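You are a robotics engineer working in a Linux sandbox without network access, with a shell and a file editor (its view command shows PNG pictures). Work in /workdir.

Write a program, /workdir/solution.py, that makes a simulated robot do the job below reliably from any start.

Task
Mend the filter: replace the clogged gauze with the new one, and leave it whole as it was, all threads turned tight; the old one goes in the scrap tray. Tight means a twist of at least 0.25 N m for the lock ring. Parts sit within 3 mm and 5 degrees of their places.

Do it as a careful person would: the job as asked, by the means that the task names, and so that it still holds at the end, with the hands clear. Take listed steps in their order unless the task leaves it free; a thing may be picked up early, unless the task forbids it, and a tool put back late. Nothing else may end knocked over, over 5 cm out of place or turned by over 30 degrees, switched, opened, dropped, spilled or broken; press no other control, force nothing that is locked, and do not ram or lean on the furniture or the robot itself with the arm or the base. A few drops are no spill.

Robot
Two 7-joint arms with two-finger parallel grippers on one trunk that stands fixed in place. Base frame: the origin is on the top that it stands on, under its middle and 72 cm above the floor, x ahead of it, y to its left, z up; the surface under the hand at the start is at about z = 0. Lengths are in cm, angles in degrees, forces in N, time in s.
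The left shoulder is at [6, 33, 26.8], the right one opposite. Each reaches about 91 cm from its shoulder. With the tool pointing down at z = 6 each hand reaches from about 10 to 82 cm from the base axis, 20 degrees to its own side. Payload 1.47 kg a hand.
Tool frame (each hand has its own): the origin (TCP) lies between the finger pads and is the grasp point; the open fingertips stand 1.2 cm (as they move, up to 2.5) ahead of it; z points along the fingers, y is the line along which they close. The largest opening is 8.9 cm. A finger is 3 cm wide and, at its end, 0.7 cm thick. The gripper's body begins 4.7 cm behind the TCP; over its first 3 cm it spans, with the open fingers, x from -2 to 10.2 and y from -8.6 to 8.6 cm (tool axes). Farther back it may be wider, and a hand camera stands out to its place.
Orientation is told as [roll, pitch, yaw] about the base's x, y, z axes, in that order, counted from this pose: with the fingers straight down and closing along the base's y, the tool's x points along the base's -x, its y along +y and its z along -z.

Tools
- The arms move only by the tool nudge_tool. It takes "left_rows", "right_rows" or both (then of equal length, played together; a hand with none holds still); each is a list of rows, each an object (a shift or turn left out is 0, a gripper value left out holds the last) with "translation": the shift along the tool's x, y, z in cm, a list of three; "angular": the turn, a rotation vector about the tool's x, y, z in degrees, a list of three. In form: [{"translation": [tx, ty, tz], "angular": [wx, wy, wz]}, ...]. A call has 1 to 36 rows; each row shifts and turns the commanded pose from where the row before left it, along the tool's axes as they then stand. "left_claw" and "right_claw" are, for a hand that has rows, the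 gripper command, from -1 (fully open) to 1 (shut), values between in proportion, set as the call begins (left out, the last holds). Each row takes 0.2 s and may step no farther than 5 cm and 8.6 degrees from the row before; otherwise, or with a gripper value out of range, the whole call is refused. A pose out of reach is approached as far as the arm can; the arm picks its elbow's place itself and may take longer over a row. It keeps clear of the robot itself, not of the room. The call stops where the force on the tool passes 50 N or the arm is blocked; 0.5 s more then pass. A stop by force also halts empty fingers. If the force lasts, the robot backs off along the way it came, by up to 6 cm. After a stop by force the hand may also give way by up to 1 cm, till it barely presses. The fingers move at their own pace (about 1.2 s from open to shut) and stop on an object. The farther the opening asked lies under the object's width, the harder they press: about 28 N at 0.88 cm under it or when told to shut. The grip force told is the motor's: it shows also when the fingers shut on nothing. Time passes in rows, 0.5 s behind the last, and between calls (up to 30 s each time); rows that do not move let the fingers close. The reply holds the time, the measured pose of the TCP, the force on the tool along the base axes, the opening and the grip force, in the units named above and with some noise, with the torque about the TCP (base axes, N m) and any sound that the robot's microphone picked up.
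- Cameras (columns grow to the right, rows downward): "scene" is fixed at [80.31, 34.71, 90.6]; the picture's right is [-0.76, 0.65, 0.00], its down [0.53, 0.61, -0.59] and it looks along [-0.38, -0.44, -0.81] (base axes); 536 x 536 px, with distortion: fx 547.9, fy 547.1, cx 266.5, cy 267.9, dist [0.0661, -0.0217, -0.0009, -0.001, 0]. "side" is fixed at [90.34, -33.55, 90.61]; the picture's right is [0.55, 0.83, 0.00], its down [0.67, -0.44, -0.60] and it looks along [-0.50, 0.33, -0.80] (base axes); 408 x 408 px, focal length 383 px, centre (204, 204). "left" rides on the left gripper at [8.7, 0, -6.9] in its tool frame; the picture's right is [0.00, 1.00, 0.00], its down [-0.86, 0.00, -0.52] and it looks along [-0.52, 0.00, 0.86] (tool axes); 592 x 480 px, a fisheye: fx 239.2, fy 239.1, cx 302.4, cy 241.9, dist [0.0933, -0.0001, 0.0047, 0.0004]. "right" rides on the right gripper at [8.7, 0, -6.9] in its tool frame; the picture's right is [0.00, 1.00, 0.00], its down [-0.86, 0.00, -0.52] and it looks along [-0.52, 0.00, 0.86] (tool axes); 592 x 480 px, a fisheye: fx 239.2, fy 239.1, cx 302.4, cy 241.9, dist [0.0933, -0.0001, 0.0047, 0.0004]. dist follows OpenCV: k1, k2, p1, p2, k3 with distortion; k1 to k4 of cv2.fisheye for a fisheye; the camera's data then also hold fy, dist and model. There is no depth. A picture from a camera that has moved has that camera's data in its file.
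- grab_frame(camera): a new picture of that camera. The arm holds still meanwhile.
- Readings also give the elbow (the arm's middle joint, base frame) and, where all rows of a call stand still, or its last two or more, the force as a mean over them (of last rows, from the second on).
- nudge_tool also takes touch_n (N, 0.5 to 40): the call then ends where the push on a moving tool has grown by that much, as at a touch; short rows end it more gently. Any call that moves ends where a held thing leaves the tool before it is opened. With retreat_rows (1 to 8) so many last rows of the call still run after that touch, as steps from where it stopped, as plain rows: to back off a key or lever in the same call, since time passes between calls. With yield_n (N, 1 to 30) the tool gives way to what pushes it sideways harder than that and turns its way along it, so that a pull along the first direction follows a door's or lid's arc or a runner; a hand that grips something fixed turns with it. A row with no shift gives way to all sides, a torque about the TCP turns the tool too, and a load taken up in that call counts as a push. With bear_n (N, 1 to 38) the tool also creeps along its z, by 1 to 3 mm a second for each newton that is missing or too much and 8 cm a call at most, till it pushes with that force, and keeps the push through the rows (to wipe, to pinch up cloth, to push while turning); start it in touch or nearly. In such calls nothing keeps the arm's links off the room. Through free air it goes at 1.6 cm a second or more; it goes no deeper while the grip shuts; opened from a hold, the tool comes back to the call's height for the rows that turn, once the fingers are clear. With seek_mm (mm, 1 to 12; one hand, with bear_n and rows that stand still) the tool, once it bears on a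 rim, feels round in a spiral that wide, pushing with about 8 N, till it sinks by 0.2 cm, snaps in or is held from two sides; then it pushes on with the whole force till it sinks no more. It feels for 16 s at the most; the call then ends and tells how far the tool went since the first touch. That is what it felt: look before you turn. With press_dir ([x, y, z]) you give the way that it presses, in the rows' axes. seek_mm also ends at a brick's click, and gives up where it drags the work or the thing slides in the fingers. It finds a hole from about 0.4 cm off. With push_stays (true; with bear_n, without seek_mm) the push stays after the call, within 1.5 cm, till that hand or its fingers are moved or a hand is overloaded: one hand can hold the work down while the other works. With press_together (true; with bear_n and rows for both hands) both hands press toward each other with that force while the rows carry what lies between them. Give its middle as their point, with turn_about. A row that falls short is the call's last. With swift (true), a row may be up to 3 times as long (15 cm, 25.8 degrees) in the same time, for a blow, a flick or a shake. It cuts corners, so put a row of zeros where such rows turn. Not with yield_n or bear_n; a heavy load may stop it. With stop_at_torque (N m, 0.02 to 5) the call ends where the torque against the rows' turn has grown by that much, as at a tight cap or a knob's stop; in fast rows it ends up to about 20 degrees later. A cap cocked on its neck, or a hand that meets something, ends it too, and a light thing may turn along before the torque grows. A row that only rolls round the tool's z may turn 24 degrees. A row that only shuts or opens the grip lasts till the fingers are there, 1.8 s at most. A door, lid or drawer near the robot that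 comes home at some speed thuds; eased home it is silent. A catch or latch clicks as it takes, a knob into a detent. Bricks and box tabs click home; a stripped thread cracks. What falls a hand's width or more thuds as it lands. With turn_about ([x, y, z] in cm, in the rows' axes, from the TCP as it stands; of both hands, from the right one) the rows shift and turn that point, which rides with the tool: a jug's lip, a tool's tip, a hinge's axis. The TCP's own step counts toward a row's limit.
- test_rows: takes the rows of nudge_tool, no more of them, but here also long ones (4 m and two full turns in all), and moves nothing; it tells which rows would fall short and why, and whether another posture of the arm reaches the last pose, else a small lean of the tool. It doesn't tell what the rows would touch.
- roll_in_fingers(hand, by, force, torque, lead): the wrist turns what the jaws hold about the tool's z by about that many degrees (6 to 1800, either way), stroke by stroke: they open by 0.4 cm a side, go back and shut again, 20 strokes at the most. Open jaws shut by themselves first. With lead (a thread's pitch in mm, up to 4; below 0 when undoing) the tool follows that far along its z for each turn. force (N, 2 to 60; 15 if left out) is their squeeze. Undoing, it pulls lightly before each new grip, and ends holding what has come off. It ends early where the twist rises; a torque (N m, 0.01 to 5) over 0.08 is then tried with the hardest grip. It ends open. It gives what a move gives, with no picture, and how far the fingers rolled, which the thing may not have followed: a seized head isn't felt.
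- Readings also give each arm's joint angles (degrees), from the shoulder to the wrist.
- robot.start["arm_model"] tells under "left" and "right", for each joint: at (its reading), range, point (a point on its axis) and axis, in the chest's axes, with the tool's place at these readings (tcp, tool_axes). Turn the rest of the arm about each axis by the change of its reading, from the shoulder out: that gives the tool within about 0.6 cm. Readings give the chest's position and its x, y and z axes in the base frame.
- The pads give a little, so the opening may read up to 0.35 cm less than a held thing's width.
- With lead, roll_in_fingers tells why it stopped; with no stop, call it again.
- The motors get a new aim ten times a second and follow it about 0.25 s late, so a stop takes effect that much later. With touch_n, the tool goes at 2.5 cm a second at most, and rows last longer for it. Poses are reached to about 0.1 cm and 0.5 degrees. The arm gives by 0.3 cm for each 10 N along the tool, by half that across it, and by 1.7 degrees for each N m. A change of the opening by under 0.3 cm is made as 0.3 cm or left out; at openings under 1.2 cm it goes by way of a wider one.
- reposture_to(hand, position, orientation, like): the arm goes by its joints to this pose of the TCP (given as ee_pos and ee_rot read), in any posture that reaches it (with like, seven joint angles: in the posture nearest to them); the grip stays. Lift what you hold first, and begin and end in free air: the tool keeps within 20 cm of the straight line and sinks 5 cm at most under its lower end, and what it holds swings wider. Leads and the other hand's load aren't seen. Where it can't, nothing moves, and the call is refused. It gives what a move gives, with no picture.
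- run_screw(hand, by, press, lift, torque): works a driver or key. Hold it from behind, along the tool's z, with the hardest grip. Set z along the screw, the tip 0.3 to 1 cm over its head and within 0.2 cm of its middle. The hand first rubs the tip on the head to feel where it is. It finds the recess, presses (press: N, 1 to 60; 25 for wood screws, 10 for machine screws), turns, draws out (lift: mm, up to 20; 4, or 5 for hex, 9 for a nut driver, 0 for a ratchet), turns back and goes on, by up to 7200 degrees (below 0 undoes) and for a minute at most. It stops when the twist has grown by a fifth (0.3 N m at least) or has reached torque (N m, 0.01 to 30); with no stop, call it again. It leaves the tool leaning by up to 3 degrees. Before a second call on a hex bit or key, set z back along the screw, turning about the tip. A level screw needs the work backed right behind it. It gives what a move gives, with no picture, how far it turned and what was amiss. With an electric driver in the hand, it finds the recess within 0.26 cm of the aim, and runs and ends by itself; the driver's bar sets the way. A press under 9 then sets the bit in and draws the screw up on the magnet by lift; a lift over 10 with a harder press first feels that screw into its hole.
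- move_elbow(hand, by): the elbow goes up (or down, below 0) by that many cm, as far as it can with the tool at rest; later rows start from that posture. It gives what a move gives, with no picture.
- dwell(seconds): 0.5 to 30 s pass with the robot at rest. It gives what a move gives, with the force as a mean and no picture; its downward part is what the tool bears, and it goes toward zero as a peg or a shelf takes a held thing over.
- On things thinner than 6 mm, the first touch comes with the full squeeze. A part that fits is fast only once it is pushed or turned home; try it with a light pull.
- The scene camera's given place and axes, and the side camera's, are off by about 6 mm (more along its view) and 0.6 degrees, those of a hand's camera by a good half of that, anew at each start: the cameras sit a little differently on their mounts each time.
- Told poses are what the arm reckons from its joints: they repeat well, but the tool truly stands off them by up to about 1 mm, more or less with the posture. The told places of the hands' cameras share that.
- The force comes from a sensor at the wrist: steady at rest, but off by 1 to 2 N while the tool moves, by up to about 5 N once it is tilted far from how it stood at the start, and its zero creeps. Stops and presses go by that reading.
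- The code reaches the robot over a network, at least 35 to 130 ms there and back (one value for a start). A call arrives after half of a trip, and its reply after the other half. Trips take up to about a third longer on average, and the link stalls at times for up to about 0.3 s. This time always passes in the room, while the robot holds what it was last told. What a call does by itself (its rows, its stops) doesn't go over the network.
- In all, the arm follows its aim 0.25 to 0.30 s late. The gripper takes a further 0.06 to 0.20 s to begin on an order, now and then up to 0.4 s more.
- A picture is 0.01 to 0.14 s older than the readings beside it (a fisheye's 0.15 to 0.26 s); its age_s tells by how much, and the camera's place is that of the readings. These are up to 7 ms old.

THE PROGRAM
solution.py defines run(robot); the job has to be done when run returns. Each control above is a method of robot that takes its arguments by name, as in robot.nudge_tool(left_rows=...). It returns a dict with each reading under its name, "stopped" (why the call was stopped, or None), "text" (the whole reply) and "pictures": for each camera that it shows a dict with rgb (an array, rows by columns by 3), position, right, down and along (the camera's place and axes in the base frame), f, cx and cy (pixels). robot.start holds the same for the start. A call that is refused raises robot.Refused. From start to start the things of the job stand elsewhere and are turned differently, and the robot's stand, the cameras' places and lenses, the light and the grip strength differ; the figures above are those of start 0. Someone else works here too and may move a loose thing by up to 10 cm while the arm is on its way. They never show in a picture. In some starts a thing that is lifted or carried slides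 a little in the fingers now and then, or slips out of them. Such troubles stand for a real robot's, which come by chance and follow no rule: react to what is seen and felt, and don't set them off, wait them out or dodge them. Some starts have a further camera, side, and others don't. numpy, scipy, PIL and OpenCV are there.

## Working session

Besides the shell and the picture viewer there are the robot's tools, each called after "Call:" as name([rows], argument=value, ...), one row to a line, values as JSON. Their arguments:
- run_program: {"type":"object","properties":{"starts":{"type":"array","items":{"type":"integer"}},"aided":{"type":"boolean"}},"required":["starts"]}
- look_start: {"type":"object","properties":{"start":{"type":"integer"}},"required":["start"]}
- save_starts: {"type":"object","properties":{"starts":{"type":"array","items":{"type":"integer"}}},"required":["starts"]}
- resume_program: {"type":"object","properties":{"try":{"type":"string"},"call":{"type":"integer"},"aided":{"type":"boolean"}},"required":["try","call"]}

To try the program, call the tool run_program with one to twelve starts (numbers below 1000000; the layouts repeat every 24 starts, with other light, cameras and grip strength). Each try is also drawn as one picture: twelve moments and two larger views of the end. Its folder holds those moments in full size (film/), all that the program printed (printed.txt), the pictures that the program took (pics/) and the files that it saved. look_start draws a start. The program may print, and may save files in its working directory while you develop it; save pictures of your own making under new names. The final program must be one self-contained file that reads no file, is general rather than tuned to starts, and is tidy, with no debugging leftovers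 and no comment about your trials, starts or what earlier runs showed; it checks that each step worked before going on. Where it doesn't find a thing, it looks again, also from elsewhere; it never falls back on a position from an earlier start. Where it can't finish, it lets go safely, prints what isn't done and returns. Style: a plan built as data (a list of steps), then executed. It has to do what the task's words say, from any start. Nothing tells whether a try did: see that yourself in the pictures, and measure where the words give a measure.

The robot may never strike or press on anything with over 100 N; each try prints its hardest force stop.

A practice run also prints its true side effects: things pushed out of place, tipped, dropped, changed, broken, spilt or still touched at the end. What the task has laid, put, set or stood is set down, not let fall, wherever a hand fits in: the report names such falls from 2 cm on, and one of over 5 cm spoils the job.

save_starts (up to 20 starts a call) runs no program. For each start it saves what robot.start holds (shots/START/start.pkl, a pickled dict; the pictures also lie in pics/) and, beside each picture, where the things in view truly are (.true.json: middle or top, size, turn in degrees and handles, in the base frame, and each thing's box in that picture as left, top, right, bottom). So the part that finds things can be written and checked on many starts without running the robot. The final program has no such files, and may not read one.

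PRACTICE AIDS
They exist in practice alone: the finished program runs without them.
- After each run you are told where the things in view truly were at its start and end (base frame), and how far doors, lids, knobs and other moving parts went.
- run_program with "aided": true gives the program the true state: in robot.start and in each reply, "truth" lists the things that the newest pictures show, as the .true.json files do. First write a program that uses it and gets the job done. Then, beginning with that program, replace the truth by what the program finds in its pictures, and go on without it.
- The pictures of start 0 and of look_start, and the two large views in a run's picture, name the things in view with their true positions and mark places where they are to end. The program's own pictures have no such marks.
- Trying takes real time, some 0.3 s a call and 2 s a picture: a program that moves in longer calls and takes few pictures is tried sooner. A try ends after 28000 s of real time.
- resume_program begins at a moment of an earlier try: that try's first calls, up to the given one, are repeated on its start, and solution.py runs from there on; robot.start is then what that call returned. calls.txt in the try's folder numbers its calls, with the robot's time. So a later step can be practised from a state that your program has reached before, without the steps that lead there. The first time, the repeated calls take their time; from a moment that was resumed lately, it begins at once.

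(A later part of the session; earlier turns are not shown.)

```bash
cd /workdir && ls -la . src dev && wc -l src/* && cat dev/build.sh && cat src/1_body.py
```

```text
.:
total 96
drwxr-xr-x  9 agent agent  4096 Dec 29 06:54 .
drwxr-xr-x 22 root  root   4096 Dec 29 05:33 ..
drwxr-xr-x  2 agent agent  4096 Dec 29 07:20 dev
drwxr-xr-x  2 agent agent  4096 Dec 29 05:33 pics
drwxr-xr-x 22 agent agent  4096 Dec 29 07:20 runs
drwxr-xr-x 26 agent agent  4096 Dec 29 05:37 shots
-rw-r--r--  1 agent agent 58125 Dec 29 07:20 solution.py
drwxr-xr-x  2 agent agent  4096 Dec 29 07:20 src
drwxr-xr-x  3 agent agent  4096 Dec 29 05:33 start0
drwxr-xr-x  2 agent agent  4096 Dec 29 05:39 view

dev:
total 168
drwxr-xr-x 2 agent agent 4096 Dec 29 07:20 .
drwxr-xr-x 9 agent agent 4096 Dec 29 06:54 ..
-rw-r--r-- 1 agent agent 3607 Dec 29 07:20 aid.py
-rw-r--r-- 1 agent agent  156 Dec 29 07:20 build.sh
-rw-r--r-- 1 agent agent  850 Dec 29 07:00 cam0.py
-rw-r--r-- 1 agent agent 1580 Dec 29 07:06 col.py
-rw-r--r-- 1 agent agent  735 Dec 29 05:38 e1.py
-rw-r--r-- 1 agent agent 1711 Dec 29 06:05 e10.py
-rw-r--r-- 1 agent agent  660 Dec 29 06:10 e11.py
-rw-r--r-- 1 agent agent  425 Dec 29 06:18 e12.py
-rw-r--r-- 1 agent agent  653 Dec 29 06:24 e13.py
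-rw-r--r-- 1 agent agent  402 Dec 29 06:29 e14.py
-rw-r--r-- 1 agent agent 1064 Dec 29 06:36 e15.py
-rw-r--r-- 1 agent agent 1985 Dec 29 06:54 e16.py
-rw-r--r-- 1 agent agent 2080 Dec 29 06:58 e17.py
-rw-r--r-- 1 agent agent 1379 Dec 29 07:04 e18.py
-rw-r--r-- 1 agent agent  435 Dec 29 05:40 e2.py
-rw-r--r-- 1 agent agent  480 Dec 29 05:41 e3.py
-rw-r--r-- 1 agent agent  495 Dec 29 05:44 e4.py
-rw-r--r-- 1 agent agent  630 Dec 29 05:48 e5.py
-rw-r--r-- 1 agent agent  502 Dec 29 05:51 e6.py
-rw-r--r-- 1 agent agent  769 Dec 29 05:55 e7.py
-rw-r--r-- 1 agent agent 2012 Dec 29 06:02 e8.py
-rw-r--r-- 1 agent agent  259 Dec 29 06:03 e9.py
-rw-r--r-- 1 agent agent  481 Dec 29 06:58 fit1.py
-rw-r--r-- 1 agent agent 1083 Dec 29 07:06 fit2.py
-rw-r--r-- 1 agent agent  649 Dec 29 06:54 fkcheck.py
-rw-r--r-- 1 agent agent 2023 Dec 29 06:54 kin0.py
-rw-r--r-- 1 agent agent 3647 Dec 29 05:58 lib.py
-rw-r--r-- 1 agent agent  690 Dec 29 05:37 list.py
-rwxr-xr-x 1 agent agent   57 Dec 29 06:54 mk.sh
-rw-r--r-- 1 agent agent  465 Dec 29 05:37 mont.py
-rw-r--r-- 1 agent agent 2023 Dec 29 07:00 ov.py
-rw-r--r-- 1 agent agent 1090 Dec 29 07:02 ov2.py
-rw-r--r-- 1 agent agent 2997 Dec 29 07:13 rooms.pkl
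-rw-r--r-- 1 agent agent  871 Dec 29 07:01 shape.py
-rw-r--r-- 1 agent agent 1429 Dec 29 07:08 t1.py
-rw-r--r-- 1 agent agent 1402 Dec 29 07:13 t2.py
-rw-r--r-- 1 agent agent 1382 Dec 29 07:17 t2b.py
-rw-r--r-- 1 agent agent 1283 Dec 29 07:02 tab.py
-rw-r--r-- 1 agent agent  620 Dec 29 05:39 tile.py
-rw-r--r-- 1 agent agent  565 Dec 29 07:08 truth.py

src:
total 72
drwxr-xr-x 2 agent agent  4096 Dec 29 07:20 .
drwxr-xr-x 9 agent agent  4096 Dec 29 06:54 ..
-rw-r--r-- 1 agent agent  7625 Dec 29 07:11 1_body.py
-rw-r--r-- 1 agent agent  6984 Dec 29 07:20 2_room.py
-rw-r--r-- 1 agent agent 10357 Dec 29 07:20 3_sight.py
-rw-r--r-- 1 agent agent  8208 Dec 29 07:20 4_drive.py
-rw-r--r-- 1 agent agent 21344 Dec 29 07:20 5_job.py
  160 src/1_body.py
  154 src/2_room.py
  203 src/3_sight.py
  165 src/4_drive.py
  426 src/5_job.py
 1108 total
cd /workdir; cat src/[1-9]*.py $1 > solution.py; python3 -m pyflakes solution.py 2>/dev/null; python3 -c "import ast;ast.parse(open('solution.py').read())"
"""Replace the clogged gauze of the sludge filter. Lengths are in cm, angles in degrees."""
from collections import namedtuple

import cv2
import numpy as np
from scipy import ndimage, optimize
from scipy.spatial.transform import Rotation

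HANDS = ("left", "right")
TOOL_DOWN = np.diag([-1.0, 1.0, -1.0])
UP = np.array([0.0, 0.0, 1.0])


class Trouble(Exception):
    """A step cannot be done."""


# ---------------------------------------------------------------- the robot's body

# Capsules (end, end, radius). Links: of the right arm stretched upright, from its shoulder.
LINK_SHAPES = [
    [((0, 0, -25), (0, 0, -13), 4.8), ((-6, 0, -23), (-6, 0, -23), 3.0)],
    [((0, 0, -9), (0, -1.5, 0), 5.2)],
    [((0, 7.2, 0), (0, 7.2, 11), 5.2), ((0, 0, 11), (0, 0, 16), 4.8)],
    [((0, 0, 20), (1, 2, 27), 4.4), ((5.3, 3, 29.3), (5.3, -2, 29.3), 4.6)],
    [((5.3, -6, 29.3), (-2.5, -6, 38), 4.5), ((-2.5, -1.5, 38), (-2.5, 0, 47), 4.5)],
    [((-2.5, -1, 51), (-2.5, -3.5, 63.5), 3.8)],
    [((-2.5, 1, 63.5), (-10.1, 1, 63.5), 4.2), ((-10.1, 0, 68.5), (-10.1, 0, 68.5), 4.2)],
]
MAST_SHAPE = [((0, 0, 1.5), (0, 0, 1.5), 5.4), ((-9, 0, 8), (5.5, 0, 8), 3.3),
              ((0, 0, 10), (-15.5, 0, 66), 2.2), ((-15.5, 0, 66), (-15.5, 0, 80), 2.2),
              ((-13.5, -3, 82), (-13.5, 3, 82), 4.5)]


def hand_shape(width):
    """The gripper with its camera in the tool frame, at an opening."""
    shape = [((0, 0, -16), (0, 0, -16), 3.9), ((0, -1.8, -12), (0, 1.8, -12), 3.3),
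             ((0, -2.4, -7.6), (0, 2.4, -7.6), 3.1), ((-3.4, 0, -10.5), (-3.4, 0, -10.5), 2.6),
             ((8.6, 0, -7.7), (8.6, 0, -7.7), 2.0), ((5.3, 0, -10.3), (5.3, 0, -10.3), 1.3)]
    for side in (-1, 1):
        knuckle, finger = side * (width / 2 + 2.8), side * (width / 2 + 0.4)
        shape += [((0, knuckle, -5.8), (0, knuckle, -5.8), 1.6), ((0, finger, -3), (0, finger, 1), 1.5)]
    return shape


def balls_of(capsules):
    """Rows (x, y, z, radius) of balls that fill capsules."""
    rows = []
    for a, b, radius in capsules:
        count = int(np.ceil(np.linalg.norm(np.subtract(b, a)) / (1.3 * radius))) + 1
        rows += [(*centre, radius) for centre in np.linspace(a, b, count)]
    return np.array(rows, float).reshape(-1, 4)


def turn(axis, degrees):
    """Rotation matrices about a unit axis, one for each angle."""
    angle = np.radians(degrees)[..., None, None]
    cross = np.cross(np.eye(3), axis)
    return np.eye(3) + np.sin(angle) * cross + (1 - np.cos(angle)) * (cross @ cross)


def tool_axes(yaw, lean=0.0):
    """The tool's axes with its wrist leaning toward the azimuth yaw (its camera is opposite)."""
    return turn(UP, yaw) @ turn(np.array([0.0, 1.0, 0.0]), lean) @ TOOL_DOWN


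def heading(degrees):
    return np.stack([np.cos(np.radians(degrees)), np.sin(np.radians(degrees))], -1)


def at_height(xy, z):
    return np.array([xy[0], xy[1], z], float)


class Arm:
    """Kinematics and shape of one arm; every method takes a batch of postures."""

    def __init__(self, start, hand):
        model = start["arm_model"][hand]
        points, axes = np.array(model["point"], float), np.array(model["axis"], float)
        tcp, tool = np.array(model["tcp"], float), np.array(model["tool_axes"], float).T
        axes /= np.linalg.norm(axes, axis=1, keepdims=True)
        for j, reading in enumerate(model["at"]):
            back, pivot = turn(axes[j], -reading), points[j].copy()
            points[j:], axes[j:] = (points[j:] - pivot) @ back.T + pivot, axes[j:] @ back.T
            tcp, tool = back @ (tcp - pivot) + pivot, back @ tool
        chest = np.array(start["chest position"], float)
        self.points, self.axes, self.tcp = points + chest, axes, tcp + chest
        self.tool = Rotation.from_matrix(tool).as_matrix()
        self.low, self.high = np.array(model["range"], float).T
        self.mirror = np.sign(axes[0, 2])
        self.link_balls = [balls_of(shape) * (1, self.mirror, 1, 1) + (*self.points[0], 0)
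                           for shape in LINK_SHAPES]

    def links(self, q):
        """Rotation and shift of the base and of each link from the upright posture."""
        q = np.atleast_2d(q)
        rot, shift = np.empty((len(q), 8, 3, 3)), np.zeros((len(q), 8, 3))
        rot[:, 0] = np.eye(3)
        for j, (axis, pivot) in enumerate(zip(self.axes, self.points)):
            rot[:, j + 1] = rot[:, j] @ turn(axis, q[:, j])
            shift[:, j + 1] = shift[:, j] + (rot[:, j] - rot[:, j + 1]) @ pivot
        return rot, shift

    def pose(self, q):
        rot, shift = self.links(q)
        return rot[:, 7] @ self.tcp + shift[:, 7], rot[:, 7] @ self.tool

    def solve(self, q, place, axes, rounds=25):
        """Postures that reach a pose from q by the least joint motion, and which of them do."""
        q = np.array(np.atleast_2d(q), float)
        for _ in range(rounds):
            rot, shift = self.links(q)
            tcp, tool = rot[:, 7] @ self.tcp + shift[:, 7], rot[:, 7] @ self.tool
            twist = Rotation.from_matrix(axes @ tool.transpose(0, 2, 1)).as_rotvec()
            error = np.hstack([place - tcp, 30 * twist])
            size = np.linalg.norm(error, axis=1)
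            if size.max() < 0.05:
                break
            spin = np.einsum("njab,jb->nja", rot[:, :7], self.axes)
            lever = tcp[:, None] - np.einsum("njab,jb->nja", rot[:, :7], self.points) - shift[:, :7]
            jacobian = np.concatenate([np.cross(spin, lever), 30 * spin], axis=2)
            damping = (0.1 + np.minimum(size, 15))[:, None, None] * np.eye(6)
            error *= (15 / np.maximum(size, 15))[:, None]
            step = jacobian @ np.linalg.solve(jacobian.transpose(0, 2, 1) @ jacobian + damping, error[..., None])
            q = np.clip(q + np.degrees(step[..., 0]), self.low, self.high)
        return q, size < 0.2

    def random_postures(self, rng, count):
        """Postures with the elbow up and the tool pointing down."""
        q = rng.uniform((-150, -70, -100, 20, 0, 0, -160), (150, 70, 100, 160, 0, 0, 160), (count, 7))
        down = -self.links(q)[0][:, 4, 2]
        q[:, 4] = self.mirror * np.degrees(np.arctan2(down[:, 1], down[:, 0]))
        q[:, 5] = np.degrees(np.arccos(down[:, 2]))
        return q

    def seeds(self, rng, place, axes):
        """For each pose, a random posture that faces it with the hand rolled as it asks."""
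        q = self.random_postures(rng, len(axes))
        now, wanted = (self.pose(q)[0] - self.points[0]), place - self.points[0]
        swing = np.arctan2(wanted[..., 1], wanted[..., 0]) - np.arctan2(now[:, 1], now[:, 0])
        q[:, 0] += self.mirror * np.degrees(swing)
        roll = self.pose(q)[1].transpose(0, 2, 1) @ axes
        q[:, 6] += self.mirror * np.degrees(np.arctan2(-roll[:, 0, 1], roll[:, 1, 1]))
        return (q + 180) % 360 - 180

    def balls(self, q, hand):
        """Centres, radii and link numbers of the arm's balls; hand holds those of the tool frame."""
        rot, shift = self.links(q)
        groups = self.link_balls + [np.c_[hand[:, :3] @ self.tool.T + self.tcp, hand[:, 3]]]
        centres = [g[:, :3] @ rot[:, j].transpose(0, 2, 1) + shift[:, j, None] for j, g in enumerate(groups)]
        numbers = [np.full(len(g), j) for j, g in enumerate(groups)]
        return np.concatenate(centres, axis=1), np.vstack(groups)[:, 3], np.concatenate(numbers)


def gaps(a, a_radii, b, b_radii):
    """Gaps between two sets of balls."""
    squared = (a * a).sum(-1)[..., None] + (b * b).sum(-1)[..., None, :] - 2 * a @ np.swapaxes(b, -1, -2)
    return np.sqrt(np.maximum(squared, 0)) - a_radii[:, None] - b_radii
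```

```bash
cd /workdir && cat src/2_room.py
```

```text
# ---------------------------------------------------------------- the room and ways through it

LEAFLET_HALF = 21.0
LEAFLET_SECTION = np.array([(-9.7, 0.0), (5.5, 26.5), (9.7, 0.0)])  # front foot, top, back foot
BOARD_HALF = np.array([9.5, 5.0])
TRAY_HALF = np.array([7.0, 5.5])


def local(points, place):
    """Points in the frame of a place (x, y, turn)."""
    return (points - (place[0], place[1], 0.0)) @ turn(UP, place[2])


def block_distance(points, place, half, height, rounding=0.0):
    """Distance to an upright block on the table, whose outline may be rounded."""
    p = local(points, place)
    outside = np.maximum(np.abs(p[..., :2]) - half, 0)
    flat = np.maximum(np.hypot(outside[..., 0], outside[..., 1]) - rounding, 0)
    return np.hypot(flat, np.maximum(p[..., 2] - height, 0))


def leaflet_distance(points, place):
    p = local(points, place)
    across, inside = np.inf, p[..., 2] > -1
    for a, b in zip(LEAFLET_SECTION, LEAFLET_SECTION[1:]):
        rel, edge = p[..., 1:] - a, b - a
        share = np.clip(rel @ edge / (edge @ edge), 0, 1)
        across = np.minimum(across, np.linalg.norm(rel - share[..., None] * edge, axis=-1))
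        inside &= rel @ (edge[1], -edge[0]) > 0
    return np.hypot(np.where(inside, 0, across), np.maximum(np.abs(p[..., 0]) - LEAFLET_HALF, 0))


class Room:
    """What is known to stand on and around the table."""

    def __init__(self):
        self.table = None  # least and greatest x and y
        self.leaflet = None  # x, y, turn
        self.blocks = {}  # name: list of the arguments of block_distance

    def add_round(self, name, xy, radius, height):
        self.blocks[name] = [((xy[0], xy[1], 0.0), 0.0, height, radius)]

    def things_distance(self, points, ignore=()):
        distance = np.full(points.shape[:-1], np.inf)
        for name, blocks in self.blocks.items():
            if name not in ignore:
                for block in blocks:
                    distance = np.minimum(distance, block_distance(points, *block))
        return distance

    def walls_distance(self, points):
        """Distance to the leaflet, and to the wall along the table's edge behind it."""
        if self.leaflet is None:
            return np.full(points.shape[:-1], np.inf)
        ahead = heading(self.leaflet[2] + 90)[0] > 0
        wall = self.table[1, 0] - points[..., 0] if ahead else points[..., 0] - self.table[0, 0]
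        return np.minimum(leaflet_distance(points, self.leaflet), wall + 1.0)

    def hides(self, eye, points):
        """Which points lie behind the leaflet's face."""
        if self.leaflet is None:
            return np.zeros(points.shape[:-1], bool)
        a, b = local(eye, self.leaflet), local(points, self.leaflet)
        foot, slope = LEAFLET_SECTION[0], LEAFLET_SECTION[1] - LEAFLET_SECTION[0]
        before, after = [(p[..., 1:] - foot) @ (slope[1], -slope[0]) for p in (a, b)]
        hit = a + (b - a) * (before / (before - after + 1e-9))[..., None]
        return ((before * after < 0) & (np.abs(hit[..., 0]) < LEAFLET_HALF + 1)
                & (hit[..., 2] > -1.5) & (hit[..., 2] < LEAFLET_SECTION[1, 1] + 1))


class Space:
    """The postures that are free for one arm while the other stands still."""

    MAST = balls_of(MAST_SHAPE)

    def __init__(self, arm, room, other, hand, ignore=()):
        self.arm, self.room, self.other, self.hand, self.ignore = arm, room, other, hand, ignore

    def slack(self, q):
        """The room to spare in each posture, beyond a margin for each kind of neighbour."""
        q = np.atleast_2d(q)
        centres, radii, links = self.arm.balls(q, self.hand)
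        moving, outer, inner = links > 1, links > 4, links < 3
        c, r = centres[:, moving], radii[moving]
        wrist, wrist_radii = centres[:, outer], radii[outer]
        spare = [
            (self.room.walls_distance(c) - r).min(1) - 2.0,
            (self.room.things_distance(c, self.ignore) - r).min(1) - 0.7,
            (c[..., 2] - r + 3 * (r < 2)).min(1) - 0.5,
            gaps(c, r, self.MAST[:, :3], self.MAST[:, 3]).min((1, 2)) - 1.2,
            gaps(c, r, self.other[:, :3], self.other[:, 3]).min((1, 2)) - 2.6,
            gaps(wrist, wrist_radii, centres[:, inner], radii[inner]).min((1, 2)) - 2.2,
            (np.minimum(q - self.arm.low, self.arm.high - q).min(1) - 4) / 3,
            (q[:, 3] - 12) / 3,
        ]
        return np.min(spare, axis=0)

    def follow(self, q, poses):
        """Run postures through tool poses as the arm would: the least slack, and the postures passed."""
        least, passed = self.slack(q), [q]
        for place, axes in poses:
            q, reached = self.arm.solve(q, place, axes, rounds=8)
            least = np.minimum(least, np.where(reached, self.slack(q), -9))
            passed.append(q)
        return least, np.array(passed)

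    def route(self, start, goal, rng, tilt):
        """Postures to pass between two postures with the tool tilted by no more than tilt, or None."""
        ends = np.array([start, goal])
        at_ends = self.slack(ends) - 0.3
        upright = min(np.cos(np.radians(tilt)), (-self.arm.pose(ends)[1][:, 2, 2]).min() - 0.01)

        def free(a, b):
            q = np.linspace(a, b, int(np.abs(b - a).max() / 3) + 2)
            away = np.abs(q[:, None, :6] - ends[:, :6]).max(2)
            needed = np.minimum((at_ends + 0.06 * away).min(1), 1.5)
            return (self.slack(q) >= needed).all() and (-self.arm.pose(q)[1][:, 2, 2] >= upright).all()

        if free(start, goal):
            return [goal]
        samples = self.arm.random_postures(rng, 1200)
        samples = samples[self.slack(samples) > 1.5]
        trees = [[(start,)], [(goal,)]]
        for count, sample in enumerate(samples):
            grown, other = trees[count % 2], trees[1 - count % 2]
            branch = min(grown, key=lambda b: np.linalg.norm(b[-1][:4] - sample[:4]))
            step = sample - branch[-1]
            node = branch[-1] + step * min(1, rng.uniform(15, 60) / np.abs(step[:4]).max())
            if not free(branch[-1], node):
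                continue
            grown.append(branch + (node,))
            mate = min(other, key=lambda b: np.linalg.norm(b[-1][:4] - node[:4]))
            if free(node, mate[-1]):
                path = grown[-1] + mate[::-1]
                return straightened(list(path[::-1] if count % 2 else path), free, rng)[1:]
        return None


def straightened(path, free, rng):
    """Cut the corners of a path where the way is free."""
    for _ in range(25):
        i, j = sorted(rng.choice(len(path) - 1, 2, replace=False))
        a, b = [path[k] + rng.random() * (path[k + 1] - path[k]) for k in (i, j)]
        if free(a, b):
            path = path[:i + 1] + [a, b] + path[j + 1:]
    short = [path.pop(0)]
    while path:
        far = next((k for k in range(len(path) - 1, 0, -1) if free(short[-1], path[k])), 0)
        short.append(path[far])
        path = path[far + 1:]
    return short
```

```bash
cd /workdir && cat src/3_sight.py
```

```text
# ---------------------------------------------------------------- seeing

def between(values, low, high):
    return (values > low) & (values < high)


# Colours as tests on log(green / red), log(green / blue) and log(green), all less the table's.
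COLOURS = {
    "table": lambda a, b, v: (a + b > -0.1) & between(a, -0.08, 0.2) & between(b, -0.12, 0.3) & (v > -1.2),
    "other": lambda a, b, v: ~COLOURS["table"](a, b, v),
    "red": lambda a, b, v: (a < -0.85) & (b < 0.45) & (v > -2.2),
    "blue": lambda a, b, v: (a > 0.25) & (b < -0.45) & (v > -1.6),
    "wood": lambda a, b, v: between(a, -0.5, -0.22) & (b > 0.1) & (v > -1.5),
    "white": lambda a, b, v: between(a, -0.2, -0.03) & between(b, -0.3, -0.08) & (v > -0.1),
    "steel": lambda a, b, v: (between(a, -0.18, 0.03) & between(b, -0.35, -0.07) & (v < 0.15)
                              | (v < -1.1) & (np.abs(a) < 0.3) & between(b, -0.4, 0.2)),
}


def mounted(told, mount):
    """A camera's told place and axes, corrected by a shift and a turn in its own frame."""
    eye, axes = told
    return eye + axes @ mount[:3], axes @ Rotation.from_rotvec(mount[3:], degrees=True).as_matrix()


class View:
    """A picture with its camera; balls are those of the robot, which may hide things."""

    def __init__(self, picture, balls, mount):
        axes = np.column_stack([picture[k] for k in ("right", "down", "along")])
        self.told = np.array(picture["position"], float), Rotation.from_matrix(axes).as_matrix()
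        self.eye, self.axes = mounted(self.told, mount)
        self.focal = np.array([picture["f"], picture.get("fy", picture["f"])], float)
        self.centre = np.array([picture["cx"], picture["cy"]], float)
        self.fisheye = picture.get("model") == "fisheye"
        self.dist = np.r_[picture.get("dist", []), np.zeros(5)]
        self.rgb = np.asarray(picture["rgb"], np.float32)
        self.widest = 1.6 if self.fisheye else np.arctan(0.6 * np.hypot(*self.rgb.shape[:2]) / self.focal[0])
        log = np.log(cv2.GaussianBlur(self.rgb, (0, 0), 0.8) + 6)
        tone = np.dstack([log[..., 1] - log[..., 0], log[..., 1] - log[..., 2], log[..., 1]])
        green = (tone.min(2) > 0) & between(tone[..., 0] + tone[..., 1], 0.2, 0.5) & (tone[..., 2] > 4.2)
        self.tone = tone - (np.median(tone[green], axis=0) if green.sum() > 500 else np.float32((0.11, 0.19, 5.1)))
        self.depth = self.depth_of(balls)

    def bent(self, angle):
        """Distance from the picture's centre, in focal lengths, of a ray at an angle to the axis."""
        k = self.dist
        if self.fisheye:
            return angle * np.polyval([k[3], k[2], k[1], k[0], 1], angle ** 2)
        slope = np.tan(np.minimum(angle, self.widest))
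        return slope * np.polyval([k[4], k[1], k[0], 1], slope ** 2)

    def pixels(self, points):
        p = (points - self.eye) @ self.axes
        off = np.hypot(p[..., 0], p[..., 1]) + 1e-9
        scale = self.bent(np.arctan2(off, p[..., 2])) / off
        return (p[..., :2] * scale[..., None] * self.focal + self.centre).astype(np.float32)

    def depth_of(self, balls):
        """How far each fourth pixel sees before it meets the robot; 0 outside a fisheye's circle."""
        rows, columns = np.mgrid[1.5:self.rgb.shape[0]:4, 1.5:self.rgb.shape[1]:4]
        flat = (np.dstack([columns, rows]) - self.centre) / self.focal
        off = np.linalg.norm(flat, axis=2) + 1e-9
        angles = np.linspace(0, self.widest, 200)
        angle = np.interp(off, self.bent(angles), angles)
        rays = np.dstack([flat * (np.sin(angle) / off)[..., None], np.cos(angle)]) @ self.axes.T
        centres = balls[:, :3] - self.eye
        range2 = (centres ** 2).sum(1)
        apart = range2 > (balls[:, 3] + 1.5) ** 2
        along = rays @ centres[apart].T
        met = (along > 0) & (range2[apart] - along ** 2 < (balls[apart, 3] + 0.4) ** 2)
        depth = np.where(met, along - balls[apart, 3], 1e3).min(2, initial=1e3)
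        return np.where(self.fisheye & (off > 1.15), 0, depth).astype(np.float32)

    def sees(self, points):
        """Which points of a grid are in the picture and not behind the robot."""
        depth = cv2.remap(self.depth, (self.pixels(points) - 1.5) / 4, None, cv2.INTER_NEAREST)
        return depth > np.linalg.norm(points - self.eye, axis=-1)

    def shows(self, colour, points):
        """How far the picture has a colour where it shows the points of a grid."""
        mask = COLOURS[colour](*np.moveaxis(self.tone, 2, 0)).astype(np.float32)
        return cv2.remap(mask, self.pixels(points), None, cv2.INTER_LINEAR)


def grid(low, high, step, z=0.0):
    x, y = np.meshgrid(np.arange(low[0], high[0], step), np.arange(low[1], high[1], step), indexing="ij")
    return np.dstack([x, y, np.full_like(x, z)])


def find_table(views):
    """The least and greatest x and y of the green top that the robot stands on."""
    points = grid((-80.0, -120.0), (110.0, 120.0), 1.0)
    votes = [(v.shows("table", points) > 0.5, v.sees(points) & (np.linalg.norm(points - v.eye, axis=2) < 2 * v.eye[2]))
             for v in views]
    green = sum(g & s for g, s in votes) > 0.3 * sum(s for _, s in votes)
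    labels, _ = ndimage.label(ndimage.binary_opening(green, np.ones((3, 3))))
    sizes = np.bincount(labels[np.linalg.norm(points, axis=2) < 45], minlength=labels.max() + 1)
    sizes[0] = 0
    top = points[sizes[labels] > 0.1 * sizes.max()][:, :2]
    return np.percentile(top, (0.3, 99.7), axis=0)


def find_leaflet(views, table):
    """The leaflet's place (x, y, turn) whose outline best covers what hides the table, or None."""
    points = grid(table[0], table[1], 1.0)
    green = [v.shows("table", points) * v.sees(points) for v in views]
    evidence = [(v.sees(points) - 2.5 * g).astype(np.float32) for v, g in zip(views, green)]
    corners = np.array([(x, *yz) for x in (-LEAFLET_HALF, LEAFLET_HALF) for yz in LEAFLET_SECTION])

    def fit(place):
        solid, total = corners @ turn(UP, place[2]).T + (place[0], place[1], 0), 0.0
        for view, weights in zip(views, evidence):
            stretch = view.eye[2] / np.maximum(view.eye[2] - solid[:, 2:], 2)
            cast = (view.eye + (solid - view.eye) * stretch)[:, :2] - table[0]
            outline = cv2.convexHull(np.round(cast[:, ::-1] * 16).astype(np.int32))
            total += weights[cv2.fillConvexPoly(np.zeros(weights.shape, np.uint8), outline, 1, shift=4) > 0].sum()
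        return total

    bare, tries = np.max(green, axis=0), []
    for angle in np.arange(0.0, 180.0, 12.0):
        foot = block_distance(grid((-24.0, -24.0), (25.0, 25.0), 1.0), (0, 0, angle), (LEAFLET_HALF, 9.0), 1) == 0
        share = cv2.filter2D(np.pad(bare, 24, constant_values=1), -1, foot / foot.sum())[24:-24, 24:-24]
        tries += [(x, y, angle + flip) for x, y, _ in points[::3, ::3][share[::3, ::3] < 0.2] for flip in (0, 180)]
    if not tries:
        return None
    fits = []
    for place in sorted(tries, key=fit)[-6:]:
        simplex = np.vstack([place, place + np.diag([2.0, 2.0, 6.0])])
        fits.append(optimize.minimize(lambda p: -fit(p), place, method="Nelder-Mead",
                                      options={"initial_simplex": simplex, "xatol": 0.1, "fatol": 2}))
    best = min(fits, key=lambda f: f.fun)
    return best.x if -best.fun > 700 else None


def match(views, room, points, step, slices, angle=0.0):
    """For each grid point, how well the views show a thing there, up to 1.

    A slice is (colour, height, half sizes, rounding): a level outline that has the colour inside
    and lacks it in a band around."""
    offsets = grid((-12.0, -12.0), (12.01, 12.01), step)
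    total, weight = 0.0, 0.0
    for view in views:
        score, known = 0.0, 1.0
        for colour, z, half, rounding in slices:
            apart = block_distance(offsets, (0, 0, angle), half, 1, rounding)
            inner, band = [k / k.sum() for k in (apart == 0, between(apart, 0.6, 2.0))]
            level = points + z * UP
            seen = (view.sees(level) & ~room.hides(view.eye, level)).astype(np.float32)
            shown = view.shows(colour, level) * seen
            share = cv2.filter2D(seen, -1, inner)
            score += (cv2.filter2D(shown, -1, inner) / np.maximum(share, 0.3) - cv2.filter2D(shown, -1, band))
            known *= share
        trust = known * np.minimum(1, view.focal[0] / np.linalg.norm(points - view.eye, axis=2) / 6)
        total, weight = total + trust * score / len(slices), weight + trust
    return total / (weight + 0.3)


def find_thing(views, room, slices, low, high, ignore=()):
    """The best match (x, y, turn) in an area where nothing else is known to stand, and its score."""
    step = 0.5 if max(np.max(s[2]) + s[3] for s in slices) < 4 else 1.0
    points = grid(np.maximum(low, room.table[0]), np.minimum(high, room.table[1]), step)
    vacant = (room.things_distance(points, ignore) > 0.5) & (room.walls_distance(points) > 1)
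    best = (-1.0, None)
    for angle in np.arange(0.0, 180.0, 10.0) if step == 1 else (0.0,):
        score = np.where(vacant, match(views, room, points, step, slices, angle), -1)
        peak = np.unravel_index(score.argmax(), score.shape)
        if score[peak] > best[0]:
            best = (score[peak], np.array([*points[peak][:2], angle]))
    return best


def fit_mount(sightings):
    """The camera mount under which (view, point) pairs of one spot agree, and what is left over."""
    def spots(mount):
        found = []
        for view, point in sightings:
            eye, axes = mounted(view.told, mount)
            ray = axes @ view.axes.T @ (point - view.eye)
            found.append((eye + ray * (point[2] - eye[2]) / ray[2])[:2])
        return np.array(found)

    def misfit(mount):
        found = spots(mount)
        return np.r_[(found - found.mean(0)).ravel() / 0.03, mount / (0.3, 0.3, 0.3, 0.35, 0.35, 0.35)]

    mount = optimize.least_squares(misfit, np.zeros(6)).x
    return mount, np.ptp(spots(mount), axis=0).max()


def find_circle(view, feature, near, z):
    return None


LOOKS = {
    "filter": [("red", 16.5, 0, 1.1), ("blue", 8.0, 0, 3.0)],
    "stand": [("wood", 2.8, 0, 2.2), ("wood", 0.6, 0, 2.2)],
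    "tray": [("white", 1.5, TRAY_HALF - 0.3, 0)],
    "new gauze": [("steel", z, 0, 1.3) for z in (0.8, 3.0, 5.3)],
    "board": [("other", 0.6, BOARD_HALF - 0.3, 0)],
}
```

```bash
cd /workdir && cat src/4_drive.py
```

```text
# ---------------------------------------------------------------- moving

Stance = namedtuple("Stance", "score slack hand option posture sweep")
YAWS = np.arange(-180.0, 180.0, 15.0)


def other_hand(hand):
    return HANDS[1 - HANDS.index(hand)]


def upright(xy, heights):
    """The tool pointing down at some heights over a spot, as poses for given yaws."""
    return lambda yaws: [(at_height(xy, z), tool_axes(yaws)) for z in heights]


class Driver:
    """The robot, with its last readings, its commanded poses and what it knows of the room."""

    def __init__(self, robot):
        self.robot, self.reply, self.room = robot, robot.start, Room()
        self.rng = np.random.default_rng(0)
        self.arms = {hand: Arm(robot.start, hand) for hand in HANDS}
        self.aim = {hand: self.pose(hand) for hand in HANDS}
        self.load = {hand: [] for hand in HANDS}
        self.mounts = {}

    def read(self, hand, name):
        return np.array(self.reply[f"{hand}_{name}"], float)

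    def posture(self, hand):
        return self.read(hand, "joint angles")

    def pose(self, hand):
        rotation = Rotation.from_euler("xyz", self.read(hand, "ee_rot"), degrees=True)
        return self.read(hand, "ee_pos"), rotation.as_matrix() @ TOOL_DOWN

    def hand_balls(self, hand, width=None):
        return balls_of(hand_shape(self.read(hand, "width") if width is None else width) + self.load[hand])

    def balls(self, hand, links=8):
        centres, radii, numbers = self.arms[hand].balls(self.posture(hand), self.hand_balls(hand))
        return np.c_[centres[0], radii][numbers < links]

    def look(self, camera):
        return self.view(camera, self.robot.grab_frame(camera=camera)["pictures"][camera])

    def view(self, camera, picture):
        balls = np.vstack([Space.MAST] + [self.balls(hand) for hand in HANDS])
        return View(picture, balls, self.mounts.get(camera, np.zeros(6)))

    def nudge(self, hand, rows, **options):
        """Play rows; returns why they were stopped, if they were."""
        self.reply = self.robot.nudge_tool(**{f"{hand}_rows": rows}, **options)
        return self.reply["stopped"]

    def rest(self, seconds=0.5):
        self.reply = self.robot.dwell(seconds=seconds)

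    def move(self, hand, place, axes=None, step=3.0, turn_step=8.0, **options):
        """Go straight to a pose, in rows of at most step and turn_step; returns why it stopped short."""
        start, now = self.aim[hand]
        axes = now if axes is None else axes
        twist = Rotation.from_matrix(now.T @ axes).as_rotvec()
        count = int(max(np.linalg.norm(place - start) / step, np.degrees(np.linalg.norm(twist)) / turn_step)) + 1
        rows = []
        for _ in range(count):
            rows.append({"translation": (now.T @ (place - start) / count).tolist(),
                         "angular": (np.degrees(twist) / count).tolist()})
            now = now @ Rotation.from_rotvec(twist / count).as_matrix()
        self.aim[hand] = (place, axes)
        for first in range(0, count, 36):
            stopped = self.nudge(hand, rows[first:first + 36], **options)
            if stopped:
                self.aim[hand] = self.pose(hand)
                return stopped
        return None

    def settle(self, hand, place, axes, within=0.05):
        """Go to a pose in free air and take out what is left of the error."""
        stopped = self.move(hand, place, axes)
        for _ in range(4):
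            self.rest()
            self.aim[hand] = at, now = self.pose(hand)
            if stopped or np.abs(at - place).max() < within and np.abs(now - axes).max() < 0.012:
                break
            stopped = self.move(hand, place, axes)
        if np.linalg.norm(self.pose(hand)[0] - place) > 0.5:
            raise Trouble(f"the {hand} hand does not get to {place.round(1)}: {stopped}")

    def grip(self, hand, width):
        """Drive the fingers to an opening; returns the opening that they reach."""
        self.nudge(hand, [{}, {}], **{f"{hand}_claw": float(np.clip(1 - width / 4.45, -1, 1))})
        return self.read(hand, "width")

    def stance(self, hand, script, options, width, ignore=(), liking=0.0, tries=10):
        """The best option and posture for a script of tool poses, given from the work backward."""
        liking = np.tile(np.broadcast_to(liking, len(options)), tries + 1)
        arm, options = self.arms[hand], np.concatenate([options] * (tries + 1))
        space = Space(arm, self.room, self.balls(other_hand(hand), links=2), self.hand_balls(hand, width), ignore)
        poses = [(np.broadcast_to(place, (len(options), 3)), axes) for place, axes in script(options)]
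        seeds = arm.seeds(self.rng, *poses[0])
        seeds[:len(options) // (tries + 1), :6] = self.posture(hand)[:6]
        first, reached = arm.solve(seeds, *poses[0])
        slack = np.where(reached, space.slack(first), -9)
        kept = np.argsort(-slack)[:max(np.sum(slack > -1), 1)]
        least, sweep = space.follow(first[kept], [(place[kept], axes[kept]) for place, axes in poses[1:]])
        least, last = np.minimum(least, slack[kept]), sweep[-1]
        effort = np.abs(last - self.posture(hand)) @ (1, 1, 1, 1, 1, 1, 0.4) + np.abs(last[:, [2, 4]]).sum(1)
        score = np.minimum(least, 2.5) + 2 * np.minimum(least - 0.5, 0) - 0.002 * effort + liking[kept]
        best = score.argmax()
        return Stance(score[best], least[best], hand, options[kept[best]], last[best], sweep[:, best])

    def make_way(self, stance, width):
        """Move the other arm if it is near where this one is to work."""
        idle = other_hand(stance.hand)
        centres, radii, links = self.arms[stance.hand].balls(stance.sweep, self.hand_balls(stance.hand, width))
        needed = centres[:, links > 1].reshape(-1, 3), np.tile(radii[links > 1], len(centres))
        arm, balls, now = self.arms[idle], self.hand_balls(idle), self.posture(idle)
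        q = np.vstack([now, arm.random_postures(self.rng, 1500)])
        q[:, 6] = now[6].clip(-150, 150)
        slack = Space(arm, self.room, self.balls(stance.hand), balls).slack(q)
        q = np.vstack([now, q[(slack > 2) & (arm.pose(q)[0][:, 2] > 28)]])
        centres, radii, links = arm.balls(q, balls)
        apart = np.array([gaps(c[links > 1], radii[links > 1], *needed).min() for c in centres])
        if apart[0] > 5.5:
            return
        outward = -arm.mirror * centres[:, links > 4, 1].mean(1)
        score = np.minimum(apart, 14) + 0.05 * np.minimum(outward, 60) - 0.01 * np.abs(q - now).sum(1)
        best = score.argmax()
        if best:
            self.travel(idle, q[best])

    def take(self, stance, width):
        if stance.slack < -0.5:
            raise Trouble(f"the {stance.hand} arm has no room to work")
        self.make_way(stance, width)
        self.travel(stance.hand, stance.posture)

    def travel(self, hand, goal):
        """Go through free air to a posture."""
        arm = self.arms[hand]
        for _ in range(6):
            space = Space(arm, self.room, self.balls(other_hand(hand)), self.hand_balls(hand))
            way = space.route(self.posture(hand), goal, self.rng, 20 if self.load[hand] else 40)
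            if way is not None and all(self.swing(hand, posture) for posture in way):
                return
        raise Trouble(f"the {hand} arm finds no way")

    def swing(self, hand, goal):
        """Go straight by the joints, in short swings; tells whether the arm got there."""
        start = self.posture(hand)
        for q in np.linspace(start, goal, int(np.abs(goal - start)[:6].max() / 45) + 2)[1:]:
            place, axes = self.arms[hand].pose(q)
            angles = Rotation.from_matrix(axes[0] @ TOOL_DOWN).as_euler("xyz", degrees=True)
            try:
                self.reply = self.robot.reposture_to(hand=hand, position=place[0].tolist(),
                                                     orientation=angles.tolist(), like=q.tolist())
            except self.robot.Refused:
                return False
            self.aim[hand] = self.pose(hand)
            if self.reply["stopped"] or np.abs(self.posture(hand) - q).max() > 15:
                return False
        return True
```

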